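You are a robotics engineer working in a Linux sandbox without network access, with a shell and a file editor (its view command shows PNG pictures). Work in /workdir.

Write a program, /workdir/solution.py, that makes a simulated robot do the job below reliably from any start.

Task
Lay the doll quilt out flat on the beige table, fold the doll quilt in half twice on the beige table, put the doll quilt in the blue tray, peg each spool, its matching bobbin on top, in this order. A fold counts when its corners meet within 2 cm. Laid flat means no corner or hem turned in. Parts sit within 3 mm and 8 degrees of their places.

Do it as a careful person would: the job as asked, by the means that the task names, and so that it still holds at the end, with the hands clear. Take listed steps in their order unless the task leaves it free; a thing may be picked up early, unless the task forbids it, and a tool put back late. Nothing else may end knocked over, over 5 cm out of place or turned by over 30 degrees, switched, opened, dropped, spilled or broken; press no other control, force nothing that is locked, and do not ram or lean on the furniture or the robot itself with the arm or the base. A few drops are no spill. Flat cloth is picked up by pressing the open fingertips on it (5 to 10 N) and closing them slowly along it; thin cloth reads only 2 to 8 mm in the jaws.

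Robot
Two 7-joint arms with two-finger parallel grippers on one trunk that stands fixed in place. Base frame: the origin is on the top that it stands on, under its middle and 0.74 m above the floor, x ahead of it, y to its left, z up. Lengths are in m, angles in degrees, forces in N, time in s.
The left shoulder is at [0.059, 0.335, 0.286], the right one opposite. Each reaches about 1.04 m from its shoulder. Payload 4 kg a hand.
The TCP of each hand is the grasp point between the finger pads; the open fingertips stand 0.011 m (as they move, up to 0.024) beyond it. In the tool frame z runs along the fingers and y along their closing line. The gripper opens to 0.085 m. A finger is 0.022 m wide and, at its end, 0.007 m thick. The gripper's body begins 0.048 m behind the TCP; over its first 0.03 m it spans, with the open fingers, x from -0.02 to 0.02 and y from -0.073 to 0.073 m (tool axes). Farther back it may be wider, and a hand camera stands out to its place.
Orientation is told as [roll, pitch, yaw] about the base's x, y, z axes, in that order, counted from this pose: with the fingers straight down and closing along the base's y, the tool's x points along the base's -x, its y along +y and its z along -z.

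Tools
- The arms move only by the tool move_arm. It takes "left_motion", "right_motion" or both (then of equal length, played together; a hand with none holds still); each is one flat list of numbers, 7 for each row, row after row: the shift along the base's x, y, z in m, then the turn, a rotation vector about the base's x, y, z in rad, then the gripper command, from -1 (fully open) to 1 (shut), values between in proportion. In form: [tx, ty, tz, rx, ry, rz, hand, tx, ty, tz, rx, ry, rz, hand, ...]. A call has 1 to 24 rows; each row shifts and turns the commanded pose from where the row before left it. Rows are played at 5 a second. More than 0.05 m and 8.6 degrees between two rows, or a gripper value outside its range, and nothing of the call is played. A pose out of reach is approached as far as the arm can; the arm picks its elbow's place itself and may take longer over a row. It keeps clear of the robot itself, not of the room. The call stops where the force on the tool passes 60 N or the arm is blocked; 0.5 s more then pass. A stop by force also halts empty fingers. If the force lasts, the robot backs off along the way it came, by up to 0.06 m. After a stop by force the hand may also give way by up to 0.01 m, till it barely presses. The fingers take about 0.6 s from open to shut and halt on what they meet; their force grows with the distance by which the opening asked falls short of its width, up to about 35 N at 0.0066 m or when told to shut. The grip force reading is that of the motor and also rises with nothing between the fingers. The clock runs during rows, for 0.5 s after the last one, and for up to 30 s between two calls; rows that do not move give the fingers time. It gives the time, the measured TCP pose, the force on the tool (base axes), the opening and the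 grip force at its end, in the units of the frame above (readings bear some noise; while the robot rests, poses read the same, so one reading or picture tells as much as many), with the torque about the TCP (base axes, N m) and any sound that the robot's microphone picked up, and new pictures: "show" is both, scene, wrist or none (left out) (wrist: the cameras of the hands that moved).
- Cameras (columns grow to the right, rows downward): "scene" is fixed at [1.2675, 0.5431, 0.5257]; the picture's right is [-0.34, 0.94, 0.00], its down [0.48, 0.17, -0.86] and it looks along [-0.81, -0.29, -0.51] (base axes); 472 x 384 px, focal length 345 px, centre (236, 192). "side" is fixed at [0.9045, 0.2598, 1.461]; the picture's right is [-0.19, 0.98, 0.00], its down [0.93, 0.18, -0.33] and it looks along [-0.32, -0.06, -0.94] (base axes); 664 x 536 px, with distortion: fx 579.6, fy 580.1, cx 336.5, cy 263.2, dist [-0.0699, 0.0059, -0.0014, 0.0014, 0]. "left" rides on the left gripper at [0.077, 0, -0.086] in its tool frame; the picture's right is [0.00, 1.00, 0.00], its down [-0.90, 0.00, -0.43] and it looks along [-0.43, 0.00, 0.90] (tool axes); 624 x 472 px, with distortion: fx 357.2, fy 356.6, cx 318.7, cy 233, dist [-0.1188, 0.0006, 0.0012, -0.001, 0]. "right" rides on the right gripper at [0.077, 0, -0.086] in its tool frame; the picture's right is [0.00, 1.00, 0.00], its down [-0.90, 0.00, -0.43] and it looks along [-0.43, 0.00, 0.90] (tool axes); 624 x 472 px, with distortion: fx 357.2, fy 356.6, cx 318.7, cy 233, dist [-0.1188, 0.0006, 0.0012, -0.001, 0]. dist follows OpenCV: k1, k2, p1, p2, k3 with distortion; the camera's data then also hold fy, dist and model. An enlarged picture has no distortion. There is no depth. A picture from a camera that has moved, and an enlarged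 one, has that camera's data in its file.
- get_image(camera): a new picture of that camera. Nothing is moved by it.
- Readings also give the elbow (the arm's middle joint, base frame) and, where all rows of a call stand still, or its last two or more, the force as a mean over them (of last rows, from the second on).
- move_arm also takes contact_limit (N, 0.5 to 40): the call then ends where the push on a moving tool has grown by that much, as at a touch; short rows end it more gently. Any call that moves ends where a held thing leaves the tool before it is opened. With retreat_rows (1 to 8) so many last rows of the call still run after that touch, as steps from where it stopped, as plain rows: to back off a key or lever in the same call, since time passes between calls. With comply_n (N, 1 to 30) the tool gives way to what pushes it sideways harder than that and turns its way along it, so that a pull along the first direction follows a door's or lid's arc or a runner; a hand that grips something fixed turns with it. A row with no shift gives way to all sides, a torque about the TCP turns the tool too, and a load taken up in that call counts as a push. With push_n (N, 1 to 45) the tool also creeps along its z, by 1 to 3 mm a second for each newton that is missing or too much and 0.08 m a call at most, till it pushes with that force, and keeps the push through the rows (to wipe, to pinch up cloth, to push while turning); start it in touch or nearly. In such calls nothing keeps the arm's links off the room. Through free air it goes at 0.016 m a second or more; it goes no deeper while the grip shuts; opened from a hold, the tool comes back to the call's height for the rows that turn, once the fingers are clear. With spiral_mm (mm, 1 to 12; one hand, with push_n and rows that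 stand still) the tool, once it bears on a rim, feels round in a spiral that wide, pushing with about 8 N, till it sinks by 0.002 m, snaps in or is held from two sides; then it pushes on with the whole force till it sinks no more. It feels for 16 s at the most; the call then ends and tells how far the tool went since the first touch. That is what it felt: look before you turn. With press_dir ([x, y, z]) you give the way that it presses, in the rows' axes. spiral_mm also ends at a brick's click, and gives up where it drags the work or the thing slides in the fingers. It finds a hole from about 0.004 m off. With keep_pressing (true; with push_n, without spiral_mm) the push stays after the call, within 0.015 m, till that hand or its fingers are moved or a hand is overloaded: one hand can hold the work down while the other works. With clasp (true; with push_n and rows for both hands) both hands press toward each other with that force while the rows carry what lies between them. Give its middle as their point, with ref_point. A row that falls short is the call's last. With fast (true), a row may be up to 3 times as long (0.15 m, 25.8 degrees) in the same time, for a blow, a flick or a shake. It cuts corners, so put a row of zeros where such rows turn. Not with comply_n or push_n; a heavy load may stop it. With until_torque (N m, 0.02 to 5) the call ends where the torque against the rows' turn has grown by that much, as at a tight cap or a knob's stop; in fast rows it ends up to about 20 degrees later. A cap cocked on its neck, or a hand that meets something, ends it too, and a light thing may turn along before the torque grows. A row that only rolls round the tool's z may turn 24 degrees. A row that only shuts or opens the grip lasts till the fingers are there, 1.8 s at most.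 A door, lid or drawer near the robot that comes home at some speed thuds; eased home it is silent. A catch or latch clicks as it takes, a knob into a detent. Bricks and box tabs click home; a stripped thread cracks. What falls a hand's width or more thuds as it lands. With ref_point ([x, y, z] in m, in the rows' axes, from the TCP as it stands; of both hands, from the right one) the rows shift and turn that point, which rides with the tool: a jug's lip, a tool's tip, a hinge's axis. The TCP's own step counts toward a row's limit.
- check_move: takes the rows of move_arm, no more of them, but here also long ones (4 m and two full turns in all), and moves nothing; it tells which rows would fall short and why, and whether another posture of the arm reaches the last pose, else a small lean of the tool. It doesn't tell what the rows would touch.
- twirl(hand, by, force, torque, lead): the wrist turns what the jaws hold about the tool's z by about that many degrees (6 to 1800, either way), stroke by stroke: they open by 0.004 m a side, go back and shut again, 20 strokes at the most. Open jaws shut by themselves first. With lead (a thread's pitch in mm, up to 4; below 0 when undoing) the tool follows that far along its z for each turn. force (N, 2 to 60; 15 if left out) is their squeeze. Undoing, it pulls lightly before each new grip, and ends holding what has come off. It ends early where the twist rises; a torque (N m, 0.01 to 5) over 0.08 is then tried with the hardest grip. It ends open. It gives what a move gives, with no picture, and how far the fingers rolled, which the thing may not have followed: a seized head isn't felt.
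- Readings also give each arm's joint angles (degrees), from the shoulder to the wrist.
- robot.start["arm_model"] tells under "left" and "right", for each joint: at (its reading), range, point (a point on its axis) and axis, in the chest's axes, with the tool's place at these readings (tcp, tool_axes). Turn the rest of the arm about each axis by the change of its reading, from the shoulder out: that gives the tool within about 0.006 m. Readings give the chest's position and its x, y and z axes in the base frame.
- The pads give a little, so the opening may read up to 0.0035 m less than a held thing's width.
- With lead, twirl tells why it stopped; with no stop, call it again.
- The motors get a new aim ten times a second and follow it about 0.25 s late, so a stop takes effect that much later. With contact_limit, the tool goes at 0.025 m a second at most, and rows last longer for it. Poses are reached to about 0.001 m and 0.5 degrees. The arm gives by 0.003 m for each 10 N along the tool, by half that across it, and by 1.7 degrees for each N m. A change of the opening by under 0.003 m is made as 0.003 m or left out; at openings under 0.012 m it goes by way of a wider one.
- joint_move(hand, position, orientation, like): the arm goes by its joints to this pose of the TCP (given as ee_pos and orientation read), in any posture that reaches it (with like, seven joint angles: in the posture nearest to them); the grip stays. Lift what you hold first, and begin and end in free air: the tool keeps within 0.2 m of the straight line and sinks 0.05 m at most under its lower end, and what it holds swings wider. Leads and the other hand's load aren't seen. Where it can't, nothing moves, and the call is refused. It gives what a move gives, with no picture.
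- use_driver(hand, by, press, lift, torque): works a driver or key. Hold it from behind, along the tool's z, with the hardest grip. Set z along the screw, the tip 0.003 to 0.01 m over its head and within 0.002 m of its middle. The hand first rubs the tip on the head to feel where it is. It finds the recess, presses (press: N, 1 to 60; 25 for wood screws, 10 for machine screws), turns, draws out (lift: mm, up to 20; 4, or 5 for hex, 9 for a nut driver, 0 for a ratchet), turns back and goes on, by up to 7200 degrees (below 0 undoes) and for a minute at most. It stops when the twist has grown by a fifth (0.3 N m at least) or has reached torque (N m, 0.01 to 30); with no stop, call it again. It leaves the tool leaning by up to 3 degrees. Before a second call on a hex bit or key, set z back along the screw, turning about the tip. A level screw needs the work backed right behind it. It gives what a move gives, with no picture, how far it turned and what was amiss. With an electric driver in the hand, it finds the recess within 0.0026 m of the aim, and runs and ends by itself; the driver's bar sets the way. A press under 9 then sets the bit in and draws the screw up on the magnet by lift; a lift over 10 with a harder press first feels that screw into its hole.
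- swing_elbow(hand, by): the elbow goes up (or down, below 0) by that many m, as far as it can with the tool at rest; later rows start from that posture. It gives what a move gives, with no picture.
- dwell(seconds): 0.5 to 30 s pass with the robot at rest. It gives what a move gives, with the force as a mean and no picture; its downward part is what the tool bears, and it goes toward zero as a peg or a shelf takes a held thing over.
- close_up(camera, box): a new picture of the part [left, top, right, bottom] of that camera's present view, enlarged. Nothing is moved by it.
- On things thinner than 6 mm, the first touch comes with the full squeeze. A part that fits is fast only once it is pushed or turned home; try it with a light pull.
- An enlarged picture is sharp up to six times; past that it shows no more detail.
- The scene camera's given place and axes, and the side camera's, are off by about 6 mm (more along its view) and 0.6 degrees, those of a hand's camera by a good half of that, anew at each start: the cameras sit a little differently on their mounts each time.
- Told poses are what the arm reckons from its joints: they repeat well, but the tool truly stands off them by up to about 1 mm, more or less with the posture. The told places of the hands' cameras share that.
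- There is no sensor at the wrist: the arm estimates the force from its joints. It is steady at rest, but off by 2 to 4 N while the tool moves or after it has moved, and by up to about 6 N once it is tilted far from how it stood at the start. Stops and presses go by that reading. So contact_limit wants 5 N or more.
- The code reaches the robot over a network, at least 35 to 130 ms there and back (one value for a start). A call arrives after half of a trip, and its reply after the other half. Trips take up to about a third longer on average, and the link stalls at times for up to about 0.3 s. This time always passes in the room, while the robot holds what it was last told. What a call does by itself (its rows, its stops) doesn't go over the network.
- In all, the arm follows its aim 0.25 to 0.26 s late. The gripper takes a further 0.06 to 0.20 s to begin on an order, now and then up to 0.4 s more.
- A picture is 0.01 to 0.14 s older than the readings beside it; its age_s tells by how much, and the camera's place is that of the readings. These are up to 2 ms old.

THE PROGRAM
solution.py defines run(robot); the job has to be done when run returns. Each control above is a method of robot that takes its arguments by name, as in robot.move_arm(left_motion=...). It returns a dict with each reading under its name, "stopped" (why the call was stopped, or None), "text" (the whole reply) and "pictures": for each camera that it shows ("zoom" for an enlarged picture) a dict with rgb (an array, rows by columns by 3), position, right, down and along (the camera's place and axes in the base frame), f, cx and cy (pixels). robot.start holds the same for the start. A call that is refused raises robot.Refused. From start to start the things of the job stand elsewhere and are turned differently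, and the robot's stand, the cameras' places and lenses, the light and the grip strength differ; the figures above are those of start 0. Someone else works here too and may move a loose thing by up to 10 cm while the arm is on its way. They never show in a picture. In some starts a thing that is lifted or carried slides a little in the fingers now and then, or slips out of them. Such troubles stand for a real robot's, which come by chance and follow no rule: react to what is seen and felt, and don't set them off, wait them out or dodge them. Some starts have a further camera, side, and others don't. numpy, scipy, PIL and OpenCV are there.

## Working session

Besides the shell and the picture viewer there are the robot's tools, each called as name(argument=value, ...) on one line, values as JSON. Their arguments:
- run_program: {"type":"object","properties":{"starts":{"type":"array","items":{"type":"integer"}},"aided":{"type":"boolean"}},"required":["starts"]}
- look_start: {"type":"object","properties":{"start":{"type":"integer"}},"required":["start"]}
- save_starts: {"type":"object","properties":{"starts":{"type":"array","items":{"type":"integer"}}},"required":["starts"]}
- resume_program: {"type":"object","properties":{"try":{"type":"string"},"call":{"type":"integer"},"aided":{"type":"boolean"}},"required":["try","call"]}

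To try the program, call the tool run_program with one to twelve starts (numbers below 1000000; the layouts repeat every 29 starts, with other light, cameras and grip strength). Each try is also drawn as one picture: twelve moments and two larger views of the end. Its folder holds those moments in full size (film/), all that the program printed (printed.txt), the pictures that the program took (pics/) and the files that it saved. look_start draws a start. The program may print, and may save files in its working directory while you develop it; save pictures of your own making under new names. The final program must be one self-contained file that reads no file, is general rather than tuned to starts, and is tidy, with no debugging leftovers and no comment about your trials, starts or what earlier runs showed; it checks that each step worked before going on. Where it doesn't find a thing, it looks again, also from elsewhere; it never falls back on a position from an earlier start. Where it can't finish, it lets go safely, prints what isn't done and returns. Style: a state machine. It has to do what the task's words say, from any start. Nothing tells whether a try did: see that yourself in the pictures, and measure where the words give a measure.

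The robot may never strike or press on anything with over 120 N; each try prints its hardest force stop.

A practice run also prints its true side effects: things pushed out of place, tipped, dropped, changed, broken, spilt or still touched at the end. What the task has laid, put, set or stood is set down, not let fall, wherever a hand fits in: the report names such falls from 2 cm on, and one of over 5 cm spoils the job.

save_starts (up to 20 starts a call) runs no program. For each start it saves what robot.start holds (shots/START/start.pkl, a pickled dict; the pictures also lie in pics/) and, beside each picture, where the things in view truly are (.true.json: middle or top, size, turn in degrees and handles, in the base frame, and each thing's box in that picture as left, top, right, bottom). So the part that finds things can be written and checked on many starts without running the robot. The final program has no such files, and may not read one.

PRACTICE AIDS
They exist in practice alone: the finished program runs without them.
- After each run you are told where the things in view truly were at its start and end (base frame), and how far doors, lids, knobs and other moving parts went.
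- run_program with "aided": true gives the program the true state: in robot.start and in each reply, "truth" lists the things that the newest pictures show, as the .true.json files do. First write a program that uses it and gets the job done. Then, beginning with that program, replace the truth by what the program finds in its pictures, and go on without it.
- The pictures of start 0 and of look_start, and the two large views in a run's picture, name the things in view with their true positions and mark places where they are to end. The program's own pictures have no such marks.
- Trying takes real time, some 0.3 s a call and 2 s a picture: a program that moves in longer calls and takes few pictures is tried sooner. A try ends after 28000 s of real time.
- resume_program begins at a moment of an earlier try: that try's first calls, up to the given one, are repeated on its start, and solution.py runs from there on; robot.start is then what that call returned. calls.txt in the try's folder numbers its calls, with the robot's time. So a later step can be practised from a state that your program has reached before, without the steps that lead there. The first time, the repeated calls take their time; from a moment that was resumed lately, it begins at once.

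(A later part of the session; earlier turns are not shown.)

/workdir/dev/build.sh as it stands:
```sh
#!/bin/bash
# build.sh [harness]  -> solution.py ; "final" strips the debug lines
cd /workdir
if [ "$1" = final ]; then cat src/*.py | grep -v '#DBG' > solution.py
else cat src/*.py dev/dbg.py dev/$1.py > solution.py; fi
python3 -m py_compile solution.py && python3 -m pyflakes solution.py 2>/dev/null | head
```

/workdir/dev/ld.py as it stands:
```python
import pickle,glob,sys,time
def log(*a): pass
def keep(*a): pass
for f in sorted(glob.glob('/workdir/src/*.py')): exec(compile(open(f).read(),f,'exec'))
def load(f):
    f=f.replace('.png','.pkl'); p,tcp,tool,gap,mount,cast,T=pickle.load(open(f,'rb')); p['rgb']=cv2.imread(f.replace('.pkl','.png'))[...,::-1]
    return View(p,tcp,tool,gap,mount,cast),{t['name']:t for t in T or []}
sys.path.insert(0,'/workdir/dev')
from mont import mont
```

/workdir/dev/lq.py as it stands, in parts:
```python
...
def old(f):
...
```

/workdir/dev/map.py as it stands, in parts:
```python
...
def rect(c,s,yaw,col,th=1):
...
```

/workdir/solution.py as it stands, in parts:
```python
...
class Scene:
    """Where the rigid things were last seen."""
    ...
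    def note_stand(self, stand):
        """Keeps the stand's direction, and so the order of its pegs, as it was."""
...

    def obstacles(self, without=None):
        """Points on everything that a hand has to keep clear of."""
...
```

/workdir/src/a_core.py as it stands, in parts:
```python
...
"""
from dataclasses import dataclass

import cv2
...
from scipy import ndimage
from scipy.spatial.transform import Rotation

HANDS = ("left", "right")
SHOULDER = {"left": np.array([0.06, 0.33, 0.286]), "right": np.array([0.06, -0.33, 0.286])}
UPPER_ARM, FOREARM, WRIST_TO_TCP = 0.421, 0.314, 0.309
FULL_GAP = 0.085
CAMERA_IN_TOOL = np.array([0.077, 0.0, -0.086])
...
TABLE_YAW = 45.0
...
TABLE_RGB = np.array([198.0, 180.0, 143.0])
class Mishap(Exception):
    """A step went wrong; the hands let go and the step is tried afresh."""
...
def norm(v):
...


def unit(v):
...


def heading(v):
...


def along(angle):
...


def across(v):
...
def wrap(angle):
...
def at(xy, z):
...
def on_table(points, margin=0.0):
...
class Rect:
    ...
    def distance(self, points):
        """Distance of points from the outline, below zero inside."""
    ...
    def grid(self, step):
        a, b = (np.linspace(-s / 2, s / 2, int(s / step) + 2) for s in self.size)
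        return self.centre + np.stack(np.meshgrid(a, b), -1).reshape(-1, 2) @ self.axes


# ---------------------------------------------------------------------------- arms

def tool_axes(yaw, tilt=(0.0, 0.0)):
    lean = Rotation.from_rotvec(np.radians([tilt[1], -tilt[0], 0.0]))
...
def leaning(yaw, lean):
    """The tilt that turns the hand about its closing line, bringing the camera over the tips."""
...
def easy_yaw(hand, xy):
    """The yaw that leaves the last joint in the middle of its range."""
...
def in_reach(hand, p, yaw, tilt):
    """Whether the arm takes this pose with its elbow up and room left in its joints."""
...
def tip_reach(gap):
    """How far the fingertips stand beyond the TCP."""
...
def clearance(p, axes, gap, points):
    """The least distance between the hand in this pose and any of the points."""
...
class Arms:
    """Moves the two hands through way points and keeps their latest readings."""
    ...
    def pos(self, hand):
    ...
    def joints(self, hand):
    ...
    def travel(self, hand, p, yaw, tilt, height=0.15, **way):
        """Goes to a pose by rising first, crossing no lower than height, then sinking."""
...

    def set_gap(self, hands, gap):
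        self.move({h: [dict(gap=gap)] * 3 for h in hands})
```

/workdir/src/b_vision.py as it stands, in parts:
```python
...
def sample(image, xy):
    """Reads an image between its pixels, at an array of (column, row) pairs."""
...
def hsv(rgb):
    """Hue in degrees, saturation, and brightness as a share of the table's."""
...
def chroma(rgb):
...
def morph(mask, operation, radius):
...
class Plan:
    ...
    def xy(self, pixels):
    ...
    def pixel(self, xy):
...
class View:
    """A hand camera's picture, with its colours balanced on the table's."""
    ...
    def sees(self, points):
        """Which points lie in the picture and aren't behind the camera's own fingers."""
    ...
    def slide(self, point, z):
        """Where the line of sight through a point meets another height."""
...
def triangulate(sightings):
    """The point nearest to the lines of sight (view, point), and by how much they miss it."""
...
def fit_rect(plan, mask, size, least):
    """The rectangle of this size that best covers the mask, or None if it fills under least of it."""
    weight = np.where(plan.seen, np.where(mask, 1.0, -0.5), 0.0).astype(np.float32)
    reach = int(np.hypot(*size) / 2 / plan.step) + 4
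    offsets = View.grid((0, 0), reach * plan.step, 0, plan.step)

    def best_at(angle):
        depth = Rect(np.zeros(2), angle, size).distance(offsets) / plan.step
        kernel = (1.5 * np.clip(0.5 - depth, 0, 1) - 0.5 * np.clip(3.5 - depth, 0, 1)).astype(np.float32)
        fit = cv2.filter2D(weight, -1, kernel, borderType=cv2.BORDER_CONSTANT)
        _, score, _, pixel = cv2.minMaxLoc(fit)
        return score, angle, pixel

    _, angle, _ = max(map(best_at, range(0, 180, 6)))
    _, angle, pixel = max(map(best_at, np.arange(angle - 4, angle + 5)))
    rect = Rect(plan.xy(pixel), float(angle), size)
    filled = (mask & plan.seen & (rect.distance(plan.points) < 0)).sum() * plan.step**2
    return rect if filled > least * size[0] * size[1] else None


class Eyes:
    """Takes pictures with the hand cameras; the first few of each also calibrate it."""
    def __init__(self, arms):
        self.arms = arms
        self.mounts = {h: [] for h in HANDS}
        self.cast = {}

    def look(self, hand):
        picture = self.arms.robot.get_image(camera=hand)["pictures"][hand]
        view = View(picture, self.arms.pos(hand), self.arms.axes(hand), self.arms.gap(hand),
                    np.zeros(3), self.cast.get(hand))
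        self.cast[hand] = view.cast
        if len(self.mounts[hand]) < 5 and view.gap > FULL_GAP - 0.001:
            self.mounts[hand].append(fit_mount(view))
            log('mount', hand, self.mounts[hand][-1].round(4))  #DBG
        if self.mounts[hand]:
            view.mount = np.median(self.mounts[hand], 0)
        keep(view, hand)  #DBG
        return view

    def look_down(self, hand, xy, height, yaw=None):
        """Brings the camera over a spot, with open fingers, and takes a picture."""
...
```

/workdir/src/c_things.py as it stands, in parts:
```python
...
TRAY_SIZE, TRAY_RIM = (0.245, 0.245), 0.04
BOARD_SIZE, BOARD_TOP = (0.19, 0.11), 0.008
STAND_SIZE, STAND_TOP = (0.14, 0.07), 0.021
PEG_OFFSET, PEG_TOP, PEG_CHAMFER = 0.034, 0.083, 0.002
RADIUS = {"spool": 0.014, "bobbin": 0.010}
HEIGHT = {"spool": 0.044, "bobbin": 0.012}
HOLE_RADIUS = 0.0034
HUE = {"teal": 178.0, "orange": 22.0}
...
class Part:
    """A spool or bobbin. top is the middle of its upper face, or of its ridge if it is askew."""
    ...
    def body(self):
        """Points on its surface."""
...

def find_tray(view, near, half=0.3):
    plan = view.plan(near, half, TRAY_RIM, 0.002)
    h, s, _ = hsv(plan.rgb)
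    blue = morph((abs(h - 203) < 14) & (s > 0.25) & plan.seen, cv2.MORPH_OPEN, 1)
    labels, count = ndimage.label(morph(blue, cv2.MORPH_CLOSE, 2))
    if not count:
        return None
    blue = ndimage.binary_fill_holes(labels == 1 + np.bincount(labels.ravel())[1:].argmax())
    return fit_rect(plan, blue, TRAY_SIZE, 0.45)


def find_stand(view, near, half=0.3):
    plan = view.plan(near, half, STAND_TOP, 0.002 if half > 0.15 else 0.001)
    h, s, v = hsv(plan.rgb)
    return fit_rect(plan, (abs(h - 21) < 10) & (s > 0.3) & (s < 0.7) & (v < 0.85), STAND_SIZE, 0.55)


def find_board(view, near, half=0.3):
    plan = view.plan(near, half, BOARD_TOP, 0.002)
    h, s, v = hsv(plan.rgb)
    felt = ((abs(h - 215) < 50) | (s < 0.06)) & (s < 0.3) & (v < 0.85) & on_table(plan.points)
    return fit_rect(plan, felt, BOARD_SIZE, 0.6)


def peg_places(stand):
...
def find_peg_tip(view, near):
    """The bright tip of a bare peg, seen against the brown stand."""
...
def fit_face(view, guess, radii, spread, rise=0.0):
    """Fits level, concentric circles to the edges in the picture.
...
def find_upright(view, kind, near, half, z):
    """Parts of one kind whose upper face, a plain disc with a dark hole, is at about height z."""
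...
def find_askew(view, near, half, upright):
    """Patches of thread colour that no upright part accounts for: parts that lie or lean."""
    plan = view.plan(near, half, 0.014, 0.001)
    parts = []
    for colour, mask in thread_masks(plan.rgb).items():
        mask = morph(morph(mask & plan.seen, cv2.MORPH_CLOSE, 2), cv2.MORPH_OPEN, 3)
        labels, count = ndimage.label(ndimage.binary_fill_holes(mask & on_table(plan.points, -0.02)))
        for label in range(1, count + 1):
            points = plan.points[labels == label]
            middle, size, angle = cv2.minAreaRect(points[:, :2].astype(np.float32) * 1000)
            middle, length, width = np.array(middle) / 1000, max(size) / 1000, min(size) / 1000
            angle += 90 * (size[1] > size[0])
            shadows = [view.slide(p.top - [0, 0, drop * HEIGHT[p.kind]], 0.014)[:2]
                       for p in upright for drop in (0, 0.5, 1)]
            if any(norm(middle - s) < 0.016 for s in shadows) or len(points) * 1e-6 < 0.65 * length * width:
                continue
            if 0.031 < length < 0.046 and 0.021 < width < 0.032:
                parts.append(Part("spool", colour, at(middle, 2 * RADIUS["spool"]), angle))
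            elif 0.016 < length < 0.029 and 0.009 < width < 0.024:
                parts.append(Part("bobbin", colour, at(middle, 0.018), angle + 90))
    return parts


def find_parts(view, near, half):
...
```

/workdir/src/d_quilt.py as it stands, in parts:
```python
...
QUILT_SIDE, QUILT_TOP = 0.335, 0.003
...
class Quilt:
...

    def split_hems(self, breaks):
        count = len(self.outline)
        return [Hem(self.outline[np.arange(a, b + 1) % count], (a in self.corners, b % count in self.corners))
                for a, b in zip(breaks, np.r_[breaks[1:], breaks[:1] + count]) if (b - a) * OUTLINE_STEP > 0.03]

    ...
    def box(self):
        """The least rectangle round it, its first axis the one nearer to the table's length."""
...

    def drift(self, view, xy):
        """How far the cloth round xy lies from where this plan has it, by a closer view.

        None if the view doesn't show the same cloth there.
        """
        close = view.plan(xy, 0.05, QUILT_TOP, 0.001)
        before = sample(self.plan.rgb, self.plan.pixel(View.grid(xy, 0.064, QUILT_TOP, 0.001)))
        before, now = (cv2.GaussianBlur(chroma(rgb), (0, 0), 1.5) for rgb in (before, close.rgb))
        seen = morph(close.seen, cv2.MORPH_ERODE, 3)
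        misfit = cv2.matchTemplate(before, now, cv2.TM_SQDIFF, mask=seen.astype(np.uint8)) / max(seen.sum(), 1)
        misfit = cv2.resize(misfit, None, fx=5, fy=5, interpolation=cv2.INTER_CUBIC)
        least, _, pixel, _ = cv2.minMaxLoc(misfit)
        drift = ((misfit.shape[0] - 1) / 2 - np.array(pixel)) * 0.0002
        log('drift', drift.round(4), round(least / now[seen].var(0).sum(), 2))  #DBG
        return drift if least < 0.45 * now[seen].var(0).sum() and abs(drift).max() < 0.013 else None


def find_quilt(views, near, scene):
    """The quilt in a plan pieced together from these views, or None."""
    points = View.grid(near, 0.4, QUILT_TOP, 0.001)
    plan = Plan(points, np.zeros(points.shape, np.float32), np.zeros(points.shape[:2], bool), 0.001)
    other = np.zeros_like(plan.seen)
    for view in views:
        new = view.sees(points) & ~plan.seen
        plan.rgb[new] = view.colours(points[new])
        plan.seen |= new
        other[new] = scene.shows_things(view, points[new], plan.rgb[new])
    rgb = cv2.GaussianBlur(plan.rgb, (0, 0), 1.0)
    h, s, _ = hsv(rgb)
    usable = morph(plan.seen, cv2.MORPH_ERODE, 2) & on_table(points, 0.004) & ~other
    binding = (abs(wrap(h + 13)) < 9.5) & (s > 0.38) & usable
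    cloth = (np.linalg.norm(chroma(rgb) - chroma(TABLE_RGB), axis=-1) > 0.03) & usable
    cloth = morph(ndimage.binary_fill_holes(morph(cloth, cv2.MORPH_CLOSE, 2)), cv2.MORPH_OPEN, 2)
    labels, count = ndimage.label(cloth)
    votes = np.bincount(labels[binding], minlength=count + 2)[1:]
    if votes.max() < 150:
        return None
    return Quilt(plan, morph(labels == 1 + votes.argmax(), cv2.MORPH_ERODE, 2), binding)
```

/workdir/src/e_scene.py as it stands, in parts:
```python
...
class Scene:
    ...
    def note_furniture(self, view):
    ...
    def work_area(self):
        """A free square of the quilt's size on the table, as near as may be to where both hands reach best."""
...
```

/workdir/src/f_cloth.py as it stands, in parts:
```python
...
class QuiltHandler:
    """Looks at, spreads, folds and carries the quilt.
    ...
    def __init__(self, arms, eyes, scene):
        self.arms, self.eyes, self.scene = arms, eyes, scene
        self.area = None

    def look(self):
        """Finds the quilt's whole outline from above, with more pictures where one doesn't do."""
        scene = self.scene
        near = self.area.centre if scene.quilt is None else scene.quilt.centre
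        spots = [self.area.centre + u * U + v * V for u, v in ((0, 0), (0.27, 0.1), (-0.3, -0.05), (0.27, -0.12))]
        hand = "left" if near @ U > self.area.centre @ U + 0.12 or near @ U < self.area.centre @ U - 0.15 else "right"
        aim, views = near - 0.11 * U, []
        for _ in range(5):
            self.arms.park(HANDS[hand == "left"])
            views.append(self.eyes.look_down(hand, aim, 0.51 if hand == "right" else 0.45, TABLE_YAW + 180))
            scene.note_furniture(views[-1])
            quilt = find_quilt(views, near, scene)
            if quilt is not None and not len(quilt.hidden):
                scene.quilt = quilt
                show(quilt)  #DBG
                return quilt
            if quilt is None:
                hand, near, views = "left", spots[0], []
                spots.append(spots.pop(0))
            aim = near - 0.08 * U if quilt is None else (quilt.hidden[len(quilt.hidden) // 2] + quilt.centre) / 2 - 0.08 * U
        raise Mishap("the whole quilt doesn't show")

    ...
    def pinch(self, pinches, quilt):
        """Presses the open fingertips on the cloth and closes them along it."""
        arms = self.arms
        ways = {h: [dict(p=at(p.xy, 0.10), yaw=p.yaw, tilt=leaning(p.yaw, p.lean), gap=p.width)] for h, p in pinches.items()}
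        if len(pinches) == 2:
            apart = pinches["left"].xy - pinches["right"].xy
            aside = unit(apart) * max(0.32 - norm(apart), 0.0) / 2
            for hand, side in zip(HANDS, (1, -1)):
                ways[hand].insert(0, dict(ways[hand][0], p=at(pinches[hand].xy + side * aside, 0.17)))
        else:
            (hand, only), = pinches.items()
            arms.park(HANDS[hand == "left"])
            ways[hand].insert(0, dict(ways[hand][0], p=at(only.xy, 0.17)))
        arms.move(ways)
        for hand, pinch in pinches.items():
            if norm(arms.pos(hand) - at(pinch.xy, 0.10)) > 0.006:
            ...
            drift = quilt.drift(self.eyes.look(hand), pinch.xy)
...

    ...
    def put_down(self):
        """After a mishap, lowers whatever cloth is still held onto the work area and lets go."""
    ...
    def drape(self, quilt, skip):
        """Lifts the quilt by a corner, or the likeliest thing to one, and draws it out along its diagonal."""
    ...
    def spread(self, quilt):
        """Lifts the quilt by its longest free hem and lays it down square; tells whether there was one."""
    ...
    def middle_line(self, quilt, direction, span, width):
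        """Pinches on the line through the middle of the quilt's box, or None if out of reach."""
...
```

```bash
cd /workdir; python3 - <<'E'
import re
def sub(f,a,b,n=1):
    s=open(f).read(); assert a in s,(f,a); open(f,'w').write(s.replace(a,b) if n==0 else s.replace(a,b,n))
A='src/a_core.py'
sub(A,'''        return self.centre + np.stack(np.meshgrid(a, b), -1).reshape(-1, 2) @ self.axes
''','''        return self.centre + np.stack(np.meshgrid(a, b), -1).reshape(-1, 2) @ self.axes

    def rim(self, step):
        points = self.grid(step)
        return points[self.distance(points) > -step / 4]
''')
sub(A,'''    def set_gap(self, hands, gap):''','''    def park(self, hand):
        """Takes a hand out of the other one's way and out of its pictures."""
        p = PARKING[hand]
        if norm(self.pos(hand) - p) > 0.08:
            self.travel(hand, p, TABLE_YAW + 180, (0.0, 0.0), gap=FULL_GAP)

    def set_gap(self, hands, gap):''')
sub(A,'''UPPER_ARM, FOREARM''','''PARKING = {"left": np.array([0.46, 0.53, 0.25]), "right": np.array([0.46, -0.36, 0.25])}
UPPER_ARM, FOREARM''')
B='src/b_vision.py'
sub(B,'''        keep(view, hand)  #DBG
        return view''','''        keep(view, hand)  #DBG
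        self.last = view
        return view''')
sub(B,'''        self.cast = {}
''','''        self.cast = {}
        self.last = None
''')
sub(B,'''    """The rectangle of this size that best covers the mask, or None if it fills under least of it."""
''','''    """The rectangle of this size that best covers the mask.

    None if the mask fills under least of it, or if much of it lies outside the picture.
    """
    if (mask & plan.seen).sum() * plan.step**2 < least * size[0] * size[1]:
        return None
''')
sub(B,'''    filled = (mask & plan.seen & (rect.distance(plan.points) < 0)).sum() * plan.step**2
    return rect if filled > least * size[0] * size[1] else None''','''    seen = plan.seen & (rect.distance(plan.points) < 0)
    cells = size[0] * size[1] / plan.step**2
    return rect if (mask & seen).sum() > least * cells and seen.sum() > 0.85 * cells else None''')
C='src/c_things.py'
sub(C,'''def find_tray(view, near, half=0.3):
    plan = view.plan(near, half, TRAY_RIM, 0.002)
    h, s, _ = hsv(plan.rgb)
    blue = morph((abs(h - 203) < 14) & (s > 0.25) & plan.seen, cv2.MORPH_OPEN, 1)''','''def tray_blue(rgb):
    h, s, _ = hsv(rgb)
    return (abs(h - 200) < 12) & (s > 0.2)


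def find_tray(view, near, half=0.4):
    plan = view.plan(near, half, TRAY_RIM, 0.002)
    blue = morph(tray_blue(plan.rgb) & plan.seen, cv2.MORPH_OPEN, 1)''')
sub(C,'def find_stand(view, near, half=0.3):','def find_stand(view, near, half=0.4):')
sub(C,'def find_board(view, near, half=0.3):','def find_board(view, near, half=0.4):')
sub(C,'RADIUS = {"spool": 0.014, "bobbin": 0.010}','RADIUS = {"spool": 0.0139, "bobbin": 0.0099}')
sub(C,'''            if any(norm(middle - s) < 0.016 for s in shadows) or len(points) * 1e-6 < 0.65 * length * width:
                continue''','''            if (any(norm(middle - s) < 0.016 for s in shadows) or len(points) * 1e-6 < 0.65 * length * width
                    or not view.sees(View.grid(middle, 0.03, 0.014, 0.03)).all()):
                continue''')
D='src/d_quilt.py'
sub(D,'''    def split_hems(self, breaks):''','''    def inward_at(self, index):
        """The direction from a point of the outline toward the bulk of the cloth near it."""
        near = self.plan.points[self.mask][:, :2] - self.outline[index]
        return unit(near[np.linalg.norm(near, axis=1) < 0.045].mean(0))

    def covers(self, xy):
        return sample(self.mask.astype(np.float32), self.plan.pixel(xy)) > 0.5

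    def middle_along(self, xy, direction):
        """How far along a direction the middle of the cloth lies from xy."""
        steps = np.arange(-0.12, 0.12, 0.001)
        covered = steps[self.covers(xy + steps[:, None] * direction)]
        return float(covered.mean()) if len(covered) else 0.0

    def split_hems(self, breaks):''')
sub(D,'''

def find_quilt(views, near, scene):''','''
    def still_at(self, view, xy):
        """Whether a closer view has cloth and bare table round xy about where this plan has."""
        close = view.plan(xy, 0.05, QUILT_TOP, 0.002)
        return (cloth_like(close.rgb) == self.covers(close.points))[close.seen].mean() > 0.75


def cloth_like(rgb):
    return np.linalg.norm(chroma(rgb) - chroma(TABLE_RGB), axis=-1) > 0.03


def find_quilt(views, near, scene):''')
sub(D,'''    cloth = (np.linalg.norm(chroma(rgb) - chroma(TABLE_RGB), axis=-1) > 0.03) & usable
    cloth = morph(ndimage.binary_fill_holes(morph(cloth, cv2.MORPH_CLOSE, 2)), cv2.MORPH_OPEN, 2)
    labels, count = ndimage.label(cloth)''','''    cloth = ndimage.binary_fill_holes(morph(cloth_like(rgb) & usable, cv2.MORPH_CLOSE, 2))
    labels, count = ndimage.label(morph(cloth, cv2.MORPH_OPEN, 2))''')
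sub(D,'''    def drift(self, view, xy):''','''    def folded(self, times):
        """Whether it is a full rectangle of the size that so many even folds leave."""
        long, short = sorted(self.box.size, reverse=True)
        half = QUILT_SIDE / 2
        longest, shortest = (QUILT_SIDE + 0.014, half + 0.009) if times == 1 else (half + PAR.get('tol', 0.018), half + 0.009)
        return bool(longest - 0.03 < long < longest and half - 0.014 < short < shortest and self.area > 0.88 * long * short)

    def drift(self, view, xy):''')
E
cat > src/g_parts.py <<'E'


# ---------------------------------------------------------------------------- handling spools and bobbins

@dataclass
class Hold:
    """A part in the hand: its top's middle in the tool frame, and the lean at which it was taken."""
    part: Part
    offset: np.ndarray
    lean: float

    def tcp(self, top, yaw):
        return top - tool_axes(yaw, leaning(yaw, self.lean)) @ self.offset


class PartHandler:
    """Picks, sets down and pegs spools and bobbins with the left hand, the one that reaches them."""

    HAND = "left"
    CLEAR_HEIGHT = 0.145
    JAW_ROOM = 0.016

    def __init__(self, arms, eyes, scene):
        self.arms, self.eyes, self.scene = arms, eyes, scene
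        self.hold = None

    def choose_pose(self, tcp_for, gap, poses, without=None):
        """Of (yaw, lean) pairs, the one in reach that best keeps clear of other things."""
        points = self.scene.obstacles(without)
        points = points[np.linalg.norm(points[:, :2] - tcp_for(*poses[0])[:2], axis=1) < 0.25]
        ranked = []
        for yaw, lean in poses:
            p, tilt = tcp_for(yaw, lean), leaning(yaw, lean)
            if all(in_reach(self.HAND, q, yaw, tilt) for q in (p, at(p, self.CLEAR_HEIGHT))):
                room = clearance(p, tool_axes(yaw, tilt), gap, points)
                effort = abs(lean) + 0.1 * abs(wrap(yaw - easy_yaw(self.HAND, p)))
                ranked.append((effort - 6000 * min(room, 0.003) - 2000 * min(room, 0.009), yaw, lean, room))
        if not ranked:
            raise Mishap("a place is out of the hand's reach")
        log('pose', np.round(min(ranked), 3))  #DBG
        return min(ranked)[1:3]

    def yaws(self, xy):
        return easy_yaw(self.HAND, xy) + np.arange(-120, 121, 10)

    def locate(self, key):
        """Finds a part afresh from two sides, which also gives its height."""
        part = self.scene.parts.pop(key)
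        sideways = across(along(easy_yaw(self.HAND, part.top)))
        sightings = []
        for side in (-1, 1):
            view = self.eyes.look_down(self.HAND, part.top[:2] + side * 0.045 * sideways, 0.25)
            seen = [p for p in find_parts(view, part.top, 0.14) if p.kind == part.kind
                    and (p.colour == part.colour or p.colour is None and norm(p.top[:2] - part.top[:2]) < 0.02)]
            if seen:
                part = min(seen, key=lambda p: norm(p.top - part.top) + 0.03 * (not p.upright))
                part.colour = key[0]
                sightings.append((view, part))
        self.scene.note_stand(find_stand(view, view.origin, 0.2))
        if len(sightings) < 2:
            raise Mishap("the %s %s isn't where it was" % key)
        top, miss = triangulate([(view, p.top) for view, p in sightings])
        log('locate', key, top.round(4), round(miss, 4), [p.lies_along for _, p in sightings], true_top(key))  #DBG
        askew = [p for _, p in sightings if not p.upright]
        grounds = [z for rect, z in ((self.scene.board, BOARD_TOP), (self.scene.stand, STAND_TOP))
                   if rect is not None and rect.distance(top) < 0.008] + [0.0]
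        if askew:
            part = Part(part.kind, part.colour, at(top, askew[0].top[2]), askew[0].lies_along)
        else:
            ground = min(grounds, key=lambda z: abs(top[2] - HEIGHT[part.kind] - z))
            if miss > 0.002 or abs(top[2] - HEIGHT[part.kind] - ground) > 0.01:
                raise Mishap("the %s %s moved" % key)
            part.top = at(top, ground + HEIGHT[part.kind])
        self.scene.parts[key] = part
        return part

    @staticmethod
    def grasp_point(part, yaw, lean):
        """The TCP that puts the pads on a part's middle, the fingertips just off what it stands on."""
        axes = tool_axes(yaw, leaning(yaw, lean))
        ground = max(part.top[2] - HEIGHT[part.kind], 0.0) if part.upright else 0.0
        if part.kind == "spool" and part.upright:
            return at(part.top, ground + 0.028) - 0.005 * axes[:, 2]
        lowest = axes @ [-0.011, 0, tip_reach(0.03)]
        return at(part.top[:2] + 0.011 * (1 - lean / 50) * along(yaw), ground + 0.0015) - lowest

    def pick(self, key, poses=None):
        """Takes hold of a part and lifts it a little."""
        arms, hand = self.arms, self.HAND
        part = self.locate(key)
        widths = {yaw: 2 * RADIUS[part.kind] for yaw in self.yaws(part.top)}
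        if part.kind == "spool" and not part.upright:
            widths = {part.lies_along + turn: HEIGHT["spool"] if turn % 180 else 2 * RADIUS["spool"] for turn in (0, 90, 180, 270)}
        poses = poses(part) if poses else [(yaw, lean) for yaw in widths for lean in range(0, 46, 5)]
        yaw, lean = self.choose_pose(lambda *pose: self.grasp_point(part, *pose), max(widths.values()) + self.JAW_ROOM, poses, key)
        gap = widths.get(yaw, 2 * RADIUS[part.kind]) + self.JAW_ROOM
        pose = dict(yaw=yaw, tilt=leaning(yaw, lean))
        p = self.grasp_point(part, yaw, lean)
        arms.travel(hand, at(p, part.top[2] + 0.045), height=self.CLEAR_HEIGHT, gap=gap, **pose)
        if part.upright:
            seen = find_upright(self.eyes.look(hand), part.kind, part.top, 0.015, part.top[2])
            log('pregrasp', [(s.top - part.top).round(4) for s in seen])  #DBG
            if not seen or norm(seen[0].top - part.top) > 0.006:
                raise Mishap("the %s %s isn't under the hand" % key)
            part.top = seen[0].top
            p = self.grasp_point(part, yaw, lean)
        arms.go(hand, dict(p=at(p, part.top[2] + 0.03), **pose))
        if arms.go(hand, dict(p=p), step=0.005, contact_limit=6):
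            log('touched', arms.pos(hand) - p)  #DBG
            if arms.pos(hand)[2] > p[2] + 0.009:
                raise Mishap("a finger came down on something beside the %s %s" % key)
            arms.go(hand, dict(p=arms.pos(hand) + [0, 0, 0.003]))
        arms.set_gap([hand], 0.0)
        self.hold = Hold(part, arms.axes(hand).T @ (part.top - arms.pos(hand)) * [1, 0, 1], lean)
        log('closed', arms.gap(hand), (arms.pos(hand) - p).round(4), self.hold.offset.round(4))  #DBG
        del self.scene.parts[key]
        self.check_grip()
        return yaw

    def check_grip(self):
        if self.arms.gap(self.HAND) < HEIGHT["bobbin"] - 0.004:
            part, self.hold = self.hold.part, None
            raise Mishap("the %s %s isn't in the hand" % (part.colour, part.kind))

    def carry(self, p, yaw):
        """Takes the held part to a pose, no higher than the things on the way ask for."""
        arms, hand = self.arms, self.HAND
        here, points = arms.pos(hand), self.scene.obstacles()
        way = Rect((here + p)[:2] / 2, heading(p - here), (norm((p - here)[:2]), 0.0))
        height = points[way.distance(points) < 0.075, 2].max(initial=0.0) + 0.055
        ways = [dict(p=at(here, max(height, here[2]))), dict(p=at(p, max(height, p[2])), yaw=yaw, tilt=leaning(yaw, self.hold.lean))]
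        stopped = arms.go(hand, *ways, dict(p=p), step=0.035, may_stop=True)
        self.check_grip()
        if stopped:
            raise Mishap(arms.read["stopped"])

    def lower(self, z):
        """Sinks till the hand or what it holds touches."""
        self.arms.go(self.HAND, dict(p=at(self.arms.pos(self.HAND), z)), step=0.005, contact_limit=6)
        self.check_grip()

    def let_go(self):
        arms, hand = self.arms, self.HAND
        arms.set_gap([hand], arms.gap(hand) + self.JAW_ROOM)
        self.hold = None
        arms.go(hand, dict(p=at(arms.pos(hand), self.CLEAR_HEIGHT)), step=0.03)

    def free_spot(self, near, keep_off=None):
        """The spot nearest to this one with room for the hand round it, well in from the table's edge."""
        spots = View.grid(SHOULDER[self.HAND], 0.6, 0.0, 0.02).reshape(-1, 3)[:, :2]
        reach = np.linalg.norm(spots - SHOULDER[self.HAND][:2], axis=1)
        spots = spots[on_table(spots, 0.08) & (reach > 0.34) & (reach < 0.58)]
        room = cKDTree(self.scene.obstacles()[:, :2]).query(spots)[0]
        if keep_off is not None:
            room = np.minimum(room, keep_off.distance(spots))
        return spots[(np.linalg.norm(spots - near[:2], axis=1) - 30 * np.minimum(room, 0.085)).argmin()]

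    def set_down(self, xy, yaws=None):
        """Puts the held part on the table the way up that it was taken."""
        hold, part = self.hold, self.hold.part
        top = at(xy, HEIGHT[part.kind] if part.upright else part.top[2])
        poses = [(yaw, hold.lean) for yaw in (self.yaws(xy) if yaws is None else yaws)]
        yaw, _ = self.choose_pose(lambda yaw, _: hold.tcp(top, yaw), self.arms.gap(self.HAND) + self.JAW_ROOM, poses)
        self.carry(hold.tcp(top, yaw) + [0, 0, 0.02], yaw)
        self.lower(hold.tcp(top, yaw)[2] - 0.012)
        self.let_go()
        self.scene.parts[part.colour, part.kind] = Part(part.kind, part.colour, top, part.lies_along)

    def stand_up(self, key, xy):
        """Takes a part that lies or leans to a clear spot, and there turns it upright if it still lies."""
        arms, hand = self.arms, self.HAND
        sideways = easy_yaw(hand, xy) + 90
        yaw = self.pick(key)
        self.set_down(xy, sideways + yaw - self.hold.part.lies_along + np.array([0, 180]) if self.hold.part.lies_along is not None else None)
        if self.locate(key).upright:
            return
        yaw = self.pick(key, lambda part: [(part.lies_along + turn, 55) for turn in (0, 180)])
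        part, lean = self.hold.part, -35 if key[1] == "spool" else 0
        middle = arms.axes(hand).T @ (at(part.top, RADIUS[part.kind]) - arms.pos(hand))
        low = at(xy, HEIGHT[part.kind] / 2) - tool_axes(yaw, leaning(yaw, lean)) @ middle
        arms.go(hand, dict(p=at(arms.pos(hand), 0.07)), dict(p=at(low, 0.07), yaw=yaw, tilt=leaning(yaw, lean)),
                dict(p=low + [0, 0, 0.018]), step=0.03)
        self.lower(low[2] - 0.006)
        self.let_go()
        self.scene.parts[key] = Part(part.kind, part.colour, at(xy, HEIGHT[part.kind]))

    def see_hold(self, view):
        """Measures where the part sits in the fingers; tells whether it shows upright there."""
        hold = self.hold
        expected = view.tcp + view.tool @ hold.offset
        top, share = fit_face(view, expected, (RADIUS[hold.part.kind], HOLE_RADIUS), 0.005, 0.009)
        log('hold', (top - expected).round(4), round(share, 2))  #DBG
        if abs(top[2] - expected[2]) < 0.003:
            top = view.slide(top, expected[2])
        if share > 0.6:
            hold.offset = view.tool.T @ (top - view.tcp)
        return share > 0.6

    def peg_yaw(self, index, seat):
        """The yaw that reaches a peg with the hand well clear of the other one."""
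        hold, places = self.hold, peg_places(self.scene.stand)
        other = Part("spool", None, at(places[1 - index], PEG_TOP)).body()

        def merit(yaw):
            tilt = leaning(yaw, hold.lean)
            room = clearance(hold.tcp(at(places[index], seat), yaw), tool_axes(yaw, tilt),
                             2 * RADIUS[hold.part.kind] + self.JAW_ROOM, other)
            return (all(in_reach(self.HAND, hold.tcp(at(places[index], z), yaw), yaw, tilt) for z in (seat, 0.15)),
                    8000 * min(room, 0.015) - abs(wrap(yaw - easy_yaw(self.HAND, places[index]))))

        yaw = max(self.yaws(places[index]), key=merit)
        return yaw if merit(yaw)[0] else None

    def sight_peg(self, index, yaw):
        """Holds the part above a peg so that the camera sees both; gives the peg's place or None."""
        hold, place = self.hold, peg_places(self.scene.stand)[index]
        axes = tool_axes(yaw, leaning(yaw, hold.lean))
        sight = axes @ Rotation.from_euler("y", -min(hold.lean + 4, 18), degrees=True).apply([0, 0, 1])
        z = hold.tcp(at(place, PEG_TOP + HEIGHT[hold.part.kind] + 0.016), yaw)[2]
        camera = axes @ CAMERA_IN_TOOL
        self.carry(at(place, PEG_TOP) - sight * (z + camera[2] - PEG_TOP) / -sight[2] - camera, yaw)
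        view = self.eyes.look(self.HAND)
        if hold.part.kind == "spool":
            return find_peg_tip(view, place)
        top, share = fit_face(view, at(place, STAND_TOP + HEIGHT["spool"]), (RADIUS["spool"],), 0.009)
        log('spool rim', top.round(4), round(share, 2))  #DBG
        return top[:2] if share > 0.7 else None

    def peg(self, index):
        """Threads the held part onto a peg and lets go once it is all the way down; tells whether it went."""
        arms, hand, hold = self.arms, self.HAND, self.hold
        kind = hold.part.kind
        seat = STAND_TOP + HEIGHT["spool"] + (HEIGHT["bobbin"] if kind == "bobbin" else 0.0)
        nudges = [(0, 0), (0, 0), (1, 0), (-1, 0)]
        for _ in range(7):
            yaw = self.peg_yaw(index, seat)
            if yaw is None or not nudges:
                break
            pose = dict(yaw=yaw, tilt=leaning(yaw, hold.lean))
            tip = self.sight_peg(index, yaw)
            if tip is None:
                self.carry(at(arms.pos(hand)[:2] + 0.03 * along(yaw), 0.24), yaw)
                self.scene.note_stand(find_stand(self.eyes.look(hand), self.scene.stand.centre, 0.2))
                continue
            if not self.see_hold(self.eyes.last):
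                break
            aim = tip + 0.002 * np.array(nudges.pop(0)) @ [along(yaw), across(along(yaw))]
            over = hold.tcp(at(aim, PEG_TOP + HEIGHT[kind] + 0.005), yaw)
            arms.go(hand, dict(p=over + [0, 0, 0.008], **pose), step=0.03)
            arms.go(hand, dict(p=over, **pose))
            log('over', (arms.pos(hand) - over).round(4), true_over(self, hold.part))  #DBG
            down = hold.tcp(at(aim, seat), yaw)[2]
            self.lower(down - 0.006)
            log('pegged', kind, round(arms.pos(hand)[2] - down, 4), arms.read['left_ft_force'])  #DBG
            if arms.pos(hand)[2] < down + 0.005:
                self.let_go()
                return True
            arms.go(hand, dict(p=at(arms.pos(hand), over[2] + 0.01)), step=0.02)
        return False
E
cat > src/h_job.py <<'E'


# ---------------------------------------------------------------------------- the job

class State(Enum):
    SURVEY = "find everything on the table"
    CLEAR = "clear the work area"
    FLATTEN = "lay the quilt out flat"
    FOLD_ONCE = "fold the quilt in half"
    FOLD_TWICE = "fold the quilt in half again"
    STOW = "put the quilt in the tray"
    CHECK_TRAY = "see that the quilt lies folded in the tray"
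    PEG = "peg the spools and bobbins"
    CHECK_PEGS = "see that the spools and bobbins sit on their pegs"
    DONE = "nothing"


TRIES = {State.SURVEY: 12, State.CLEAR: 30, State.FLATTEN: 45, State.FOLD_ONCE: 14, State.FOLD_TWICE: 14,
         State.STOW: 14, State.CHECK_TRAY: 10, State.PEG: 30, State.CHECK_PEGS: 5}
PART_KEYS = [(colour, kind) for colour in HUE for kind in RADIUS][::-1]
PART_KEYS.sort(key=lambda key: (key[0], key[1] == "bobbin"))
SURVEY_SPOTS = [u * U + v * V for u, v in ((0.67, -0.27), (0.48, -0.22), (0.16, -0.2), (0.66, 0.08), (0.76, -0.36), (0.34, -0.1))]


class Job:
    """The state machine. Each state looks first, does one step and names the next state."""

    def __init__(self, robot):
        self.robot = robot
        self.arms = Arms(robot)
        self.eyes = Eyes(self.arms)
        self.scene = Scene()
        self.cloth = QuiltHandler(self.arms, self.eyes, self.scene)
        self.parts = PartHandler(self.arms, self.eyes, self.scene)
        self.sizes = []

    def run(self, state=State.SURVEY):
        tries = dict(TRIES)
        while state is not State.DONE and tries[state] > 0:
            tries[state] -= 1
            enter(state)  #DBG
            try:
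                state = getattr(self, state.name.lower())()
            except (Mishap, self.robot.Refused) as mishap:
                print("%s: %s" % (state.value, mishap))
                log('MISHAP', mishap)  #DBG
                self.recover()
        self.withdraw()
        if state is not State.DONE:
            states = list(State)
            print("Not done: " + "; ".join(s.value for s in states[states.index(state):-1]))

    def recover(self):
        """Puts down whatever the hands hold, so that the step can begin afresh."""
        for _ in range(3):
            try:
                if self.parts.hold:
                    self.parts.check_grip()
                    self.parts.set_down(self.parts.free_spot(self.arms.pos(PartHandler.HAND)))
                self.cloth.put_down()
                return
            except (Mishap, self.robot.Refused):
                continue
        self.parts.hold = None

    def withdraw(self):
        for hand in HANDS:
            with suppress(Mishap, self.robot.Refused):
                self.arms.park(hand)

    def missing_parts(self):
        return [key for key in PART_KEYS if key not in self.scene.parts and key not in self.scene.pegged]

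    def search(self, spots, enough):
        """Looks down on spot after spot, noting what shows, till there is enough."""
        scene = self.scene
        self.arms.park("right")
        for spot in spots:
            if enough():
                return
            view = self.eyes.look_down("left", spot, 0.44, TABLE_YAW + 180 if spot @ U > 0.4 else None)
            scene.note_furniture(view)
            quilt = find_quilt([view], spot, scene)
            if quilt is not None and (scene.quilt is None or not len(quilt.hidden)):
                scene.quilt = quilt
            for part in find_parts(view, spot, 0.3):
                key = part.colour, part.kind
                doubtful = not part.upright and (key in scene.parts or quilt is not None and quilt.covers(part.top))
                if part.colour and key not in scene.pegged and not doubtful and not (key in scene.parts and scene.parts[key].upright):
                    scene.parts[key] = part
                    log('part', part, true_top(key))  #DBG

    def survey(self):
        scene = self.scene
        self.search(SURVEY_SPOTS, lambda: scene.tray and scene.stand and scene.quilt and not self.missing_parts())
        return State.CLEAR if scene.tray and scene.stand else State.SURVEY

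    def in_the_way(self):
        """The parts that the quilt could sweep away or come to lie on."""
        area, quilt = self.cloth.area, self.scene.quilt
        swept = Rect(area.centre, area.angle, (QUILT_SIDE, 2 * QUILT_SIDE))
        keys = []
        for key, part in self.scene.parts.items():
            margin = 0.05 if part.kind == "spool" else 0.033
            beside = quilt is not None and np.linalg.norm(quilt.outline - part.top[:2], axis=1).min() < margin
            if beside or swept.distance(part.top) < margin:
                keys.append(key)
        return swept, keys

    def clear(self):
        self.cloth.area = self.scene.work_area()
        log('area', self.cloth.area.centre @ U, self.cloth.area.centre @ V, self.cloth.area.angle)  #DBG
        self.search(SURVEY_SPOTS, lambda: not self.missing_parts())
        swept, keys = self.in_the_way()
        if not keys:
            return State.FLATTEN
        self.parts.pick(keys[0])
        self.parts.set_down(self.parts.free_spot(SURVEY_SPOTS[3] + 0.2 * V + 0.1 * U, swept))
        return State.CLEAR

    def flatten(self):
        quilt = self.cloth.look()
        if quilt.flat and self.cloth.middle_line(quilt, quilt.box.angle, QUILT_SIDE - 0.035, 0.05):
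            return State.FOLD_ONCE
        self.cloth.area = self.scene.work_area()
        self.sizes.append(quilt.area)
        stalled = len(self.sizes) > 3 and max(self.sizes[-2:]) < max(self.sizes[:-2]) + 0.002
        if stalled or not self.cloth.spread(quilt):
            self.cloth.drape(quilt, skip=len(self.sizes) // 3 % 3)
            if stalled:
                self.sizes = []
        return State.FLATTEN

    def seen_quilt(self):
        """The quilt as it lies now, looked at again unless it was left alone since the last look."""
        return self.scene.quilt if self.cloth.untouched else self.cloth.look()

    def fold_once(self):
        self.sizes = []
        quilt = self.seen_quilt()
        return State.FOLD_TWICE if quilt.flat and self.cloth.fold_once(quilt) else State.FLATTEN

    def fold_twice(self):
        quilt = self.cloth.look()
        return State.STOW if quilt.folded(1) and self.cloth.fold_twice(quilt) else State.FLATTEN

    def stow(self):
        quilt = self.cloth.look()
        if not quilt.folded(2):
            return State.FLATTEN
        self.scene.note_furniture(self.eyes.look_down("right", self.scene.tray.centre + 0.07 * U, 0.42, TABLE_YAW + 180))
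        return State.CHECK_TRAY if self.cloth.stow(quilt) else State.FLATTEN

    def check_tray(self):
        self.arms.park("right")
        view = self.eyes.look_down("left", self.scene.tray.centre + 0.04 * V, 0.4)
        self.scene.note_furniture(view)
        self.scene.quilt = find_quilt([view], self.scene.tray.centre, self.scene)
        show(self.scene.quilt)  #DBG
        return State.PEG

    def peg(self):
        scene, parts = self.scene, self.parts
        key = next((key for key in PART_KEYS if key not in scene.pegged), None)
        if key is None:
            return State.CHECK_PEGS
        self.search(SURVEY_SPOTS, lambda: key in scene.parts)
        if key not in scene.parts:
            raise Mishap("the %s %s doesn't show" % key)
        if not scene.parts[key].upright:
            parts.stand_up(key, parts.free_spot(self.cloth.area.centre))
            return State.PEG
        index = PART_KEYS.index(key) // 2
        parts.pick(key)
        if parts.hold.part.upright and parts.peg(index):
            scene.pegged[key] = index
        else:
            parts.set_down(parts.free_spot(self.cloth.area.centre + 0.1 * U))
        return State.PEG

    def check_pegs(self):
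        scene = self.scene
        view = self.eyes.look_down("left", scene.stand.centre + 0.09 * across(along(scene.stand.angle)), 0.27)
        return State.DONE


def run(robot):
    Job(robot).run()
E
python3 - <<'E'
def sub(f,a,b,n=1):
    s=open(f).read(); assert a in s,(f,a); open(f,'w').write(s.replace(a,b) if n==0 else s.replace(a,b,n))
sub('/workdir/src/a_core.py','from dataclasses import dataclass\n','from contextlib import suppress\nfrom dataclasses import dataclass\nfrom enum import Enum\n')
sub('/workdir/src/a_core.py','from scipy.spatial.transform','from scipy.spatial import cKDTree\nfrom scipy.spatial.transform')
F='/workdir/src/f_cloth.py'
sub(F,'''        self.area = None
''','''        self.area = None
        self.untouched = False
''')
sub(F,'''                scene.quilt = quilt
''','''                scene.quilt, self.untouched = quilt, True
''')
sub(F,'''        arms = self.arms
        ways = {h: [dict(p=at(p.xy, 0.10)''','''        arms, self.untouched = self.arms, False
        ways = {h: [dict(p=at(p.xy, 0.10)''')
sub('/workdir/src/h_job.py','''PART_KEYS = [(colour, kind) for colour in HUE for kind in RADIUS][::-1]
PART_KEYS.sort(key=lambda key: (key[0], key[1] == "bobbin"))
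''','''PART_KEYS = [(colour, kind) for colour in ("orange", "teal") for kind in ("spool", "bobbin")]
''')
E
cat > dev/dbg.py <<'E'


import pickle, time, traceback
PAR = {}
_LOG = open('log.txt', 'w'); _S = dict(n=0, truth=None, t=0, t0=time.time(), hard=0, calls=0)
def log(*a): print('%6.1f' % _S['t'], *a, file=_LOG, flush=True)
def keep(view, hand):
    _S['n'] += 1; name = 'v%03d_%s' % (_S['n'], hand)
    pic = dict(view.picture); ok, png = cv2.imencode('.png', pic.pop('rgb')[..., ::-1]); open(name + '.png', 'wb').write(png.tobytes())
    pickle.dump((pic, view.tcp, view.tool, view.gap, view.mount, view.cast, _S['truth']), open(name + '.pkl', 'wb'))
    log('   pic', name)
def T(name):
    return (_S.get('all') or {}).get(name)
def true_top(key):
    t = T(key[0] + (' quilting spool' if key[1] == 'spool' else ' bobbin'))
    return t and (t['centre'][:2], t['foot_top_z'], t['tilt'])
def true_rect(name):
    t = T(name); return t and (t['centre'][:2], t['yaw'])
def true_over(self, part):
    if not _S.get('all'): return None
    s = T('peg stand'); t = true_top((part.colour, part.kind))
    pegs = peg_places(Rect(np.array(s['centre'][:2]), s['yaw'], STAND_SIZE))
    return min((np.round((np.array(t[0]) - p) * 1000, 1) for p in pegs), key=norm), t[1:]
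def qtruth():
    q = T('doll quilt')
    if not q: return ''
    C = np.array(q['own_corners']); D = np.linalg.norm(C[:, None] - C[None], axis=-1)
    uv = [(int(round(c[:2] @ U * 1000)), int(round(c[:2] @ V * 1000)), int(round(c[2] * 1000))) for c in C]
    pairs = min(max(D[0, 1], D[2, 3]), max(D[0, 3], D[1, 2]))
    return 'Q %s open %.2f top %.3f pair %.0f all %.0f' % (uv, q['lies_open'], q['top_z'], pairs * 1000, D.max() * 1000)
def mark(tag, arms):
    log('  ', tag, 'gaps', [arms.gap(h) for h in HANDS], 'Fz', [arms.read[h + '_ft_force'][2] for h in HANDS], qtruth())
def enter(state):
    a = _S['job'].arms
    log('== %s  real %.0f calls %d' % (state.name, time.time() - _S['t0'], _S['calls']), 'j3', [a.joints(h)[2] for h in HANDS])
    job = _S['job']; q = job.scene.quilt
    pickle.dump((state.name, job.eyes.mounts, job.eyes.cast, {k: (vars(v) if hasattr(v, '__dict__') else v) for k, v in vars(job.scene).items() if k in ('tray', 'stand', 'board')},
                 {k: vars(v) for k, v in job.scene.parts.items()}, job.scene.pegged, job.cloth.area and vars(job.cloth.area), job.arms.grip), open('state_%03d.pkl' % _S['calls'], 'wb'))
    if PAR.get('stop') and PAR['stop'](state): raise StopIteration
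def show(q):
    if q is None: return log('quilt None')
    log('quilt area %.3f flat %s box %s %.1f' % (q.area / QUILT_SIDE**2, q.flat, np.round(q.box.size, 4), q.box.angle),
        [(round(h.length, 3), ''.join('C' if e else '-' for e in h.corner_ends)) for h in q.hems], qtruth())
    P = q.plan; im = np.ascontiguousarray(P.rgb[..., ::-1].clip(0, 255).astype(np.uint8))
    px = lambda p: tuple(np.round(P.pixel(p)).astype(int).tolist())
    for p in q.outline: cv2.circle(im, px(p), 0, (0, 0, 0), -1)
    for i, h in enumerate(q.hems):
        for p in h.points: cv2.circle(im, px(p), 1, [(0, 255, 0), (255, 255, 0), (0, 255, 255)][i % 3], -1)
    for i in q.corners: cv2.circle(im, px(q.outline[i]), 7, (255, 0, 0), 2)
    for c in (T('doll quilt') or {}).get('own_corners', []): cv2.drawMarker(im, px(np.array(c)), (0, 0, 255), 0, 9, 2)
    c = np.array(px(q.centre)).clip(260, im.shape[0] - 260)
    cv2.imwrite('q%03d.jpg' % _S['n'], im[c[1] - 260:c[1] + 260, c[0] - 260:c[0] + 260][::-1])
class Spy:
    def __init__(s, robot):
        s._r = robot; s.start = robot.start; s.Refused = robot.Refused; s.seen(robot.start)
    def seen(s, r):
        _S['t'] = r.get('time_s', _S['t'])
        if r.get('truth'):
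            _S['truth'] = r['truth']; _S.setdefault('all', {}).update({t['name']: t for t in r['truth']})
    def __getattr__(s, name):
        def call(**k):
            r = getattr(s._r, name)(**k); s.seen(r); _S['calls'] += 1
            if r.get('stopped') and 'as much as was asked' not in r['stopped']: log('   STOP', r['stopped'][:150])
            return r
        return call
def start_no():
    import os, re
    m = re.search(r'start(\d+)', os.getcwd()); return int(m.group(1)) if m else -1
def go(robot, state=None, setup=None):
    job = _S['job'] = Job(Spy(robot))
    try:
        if setup: setup(job)
        job.run(*([state] if state else []))
    except StopIteration: log('STOPPED by harness')
    except Exception: log(traceback.format_exc()); print(traceback.format_exc()[-600:])
    log('END real %.0f calls %d' % (time.time() - _S['t0'], _S['calls']), qtruth())
E
cat > dev/r_all.py <<'E'

def run(robot):
    import os; log(os.getcwd())
    go(robot)
E
sed -i 's/^def log(\*a): pass/PAR={}\ndef log(*a): pass\ndef true_rect(*a): pass/' dev/ld.py
dev/build.sh r_all; wc solution.py
cat > dev/t_s.py <<'E'
exec(open('dev/lq.py').read())
for s in (0,2,7,10,13,18,21,23,24,27):
    sc=Scene(); t=time.time()
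    for f in 'ab':
        v,T=old(f'runs/020_start{s}/v_{f}.pkl'); sc.note_furniture(v)
    t1=time.time(); a=sc.work_area()
    print(s,round(t1-t,2),round(time.time()-t1,2),sc.tray and (sc.tray.centre.round(3),sc.tray.angle),(T['blue tray']['centre'],T['blue tray']['yaw']) if 'blue tray' in T else None,sc.stand is not None,sc.board is not None,round(a.centre@U,3),round(a.centre@V,3),a.angle)
E
python3 dev/t_s.py
```

```text
 1654  9445 80424 solution.py
0 2.29 0.06 None ([0.26, -0.167, 0.02], 35.0) True True 0.422 -0.182 45.0
2 2.32 0.06 None ([0.236, -0.164, 0.02], 22.0) True True 0.422 -0.182 45.0
7 2.25 0.05 None ([0.238, -0.106, 0.02], 60.0) True True 0.422 -0.182 45.0
10 2.55 0.05 None ([0.199, -0.154, 0.02], 40.0) True True 0.407 -0.182 45.0
13 2.38 0.05 None ([0.206, -0.147, 0.02], 24.0) True True 0.422 -0.182 45.0
18 2.31 0.05 None ([0.236, -0.192, 0.02], 39.0) True True 0.422 -0.182 45.0
21 2.36 0.05 None ([0.276, -0.148, 0.02], 61.0) True True 0.422 -0.182 45.0
23 2.15 0.05 None ([0.254, -0.142, 0.02], 28.0) True True 0.422 -0.182 45.0
24 2.04 0.05 None ([0.201, -0.145, 0.02], 57.0) True True 0.422 -0.182 45.0
27 2.04 0.05 None ([0.264, -0.144, 0.02], 34.0) True True 0.422 -0.182 45.0
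```

```bash
cd /workdir; wc -l src/*; python3 -m pyflakes solution.py | head
```

```text
  261 src/a_core.py
  207 src/b_vision.py
  166 src/c_things.py
  143 src/d_quilt.py
   68 src/e_scene.py
  283 src/f_cloth.py
  259 src/g_parts.py
  187 src/h_job.py
 1574 total
python3.13: No module named pyflakes
```

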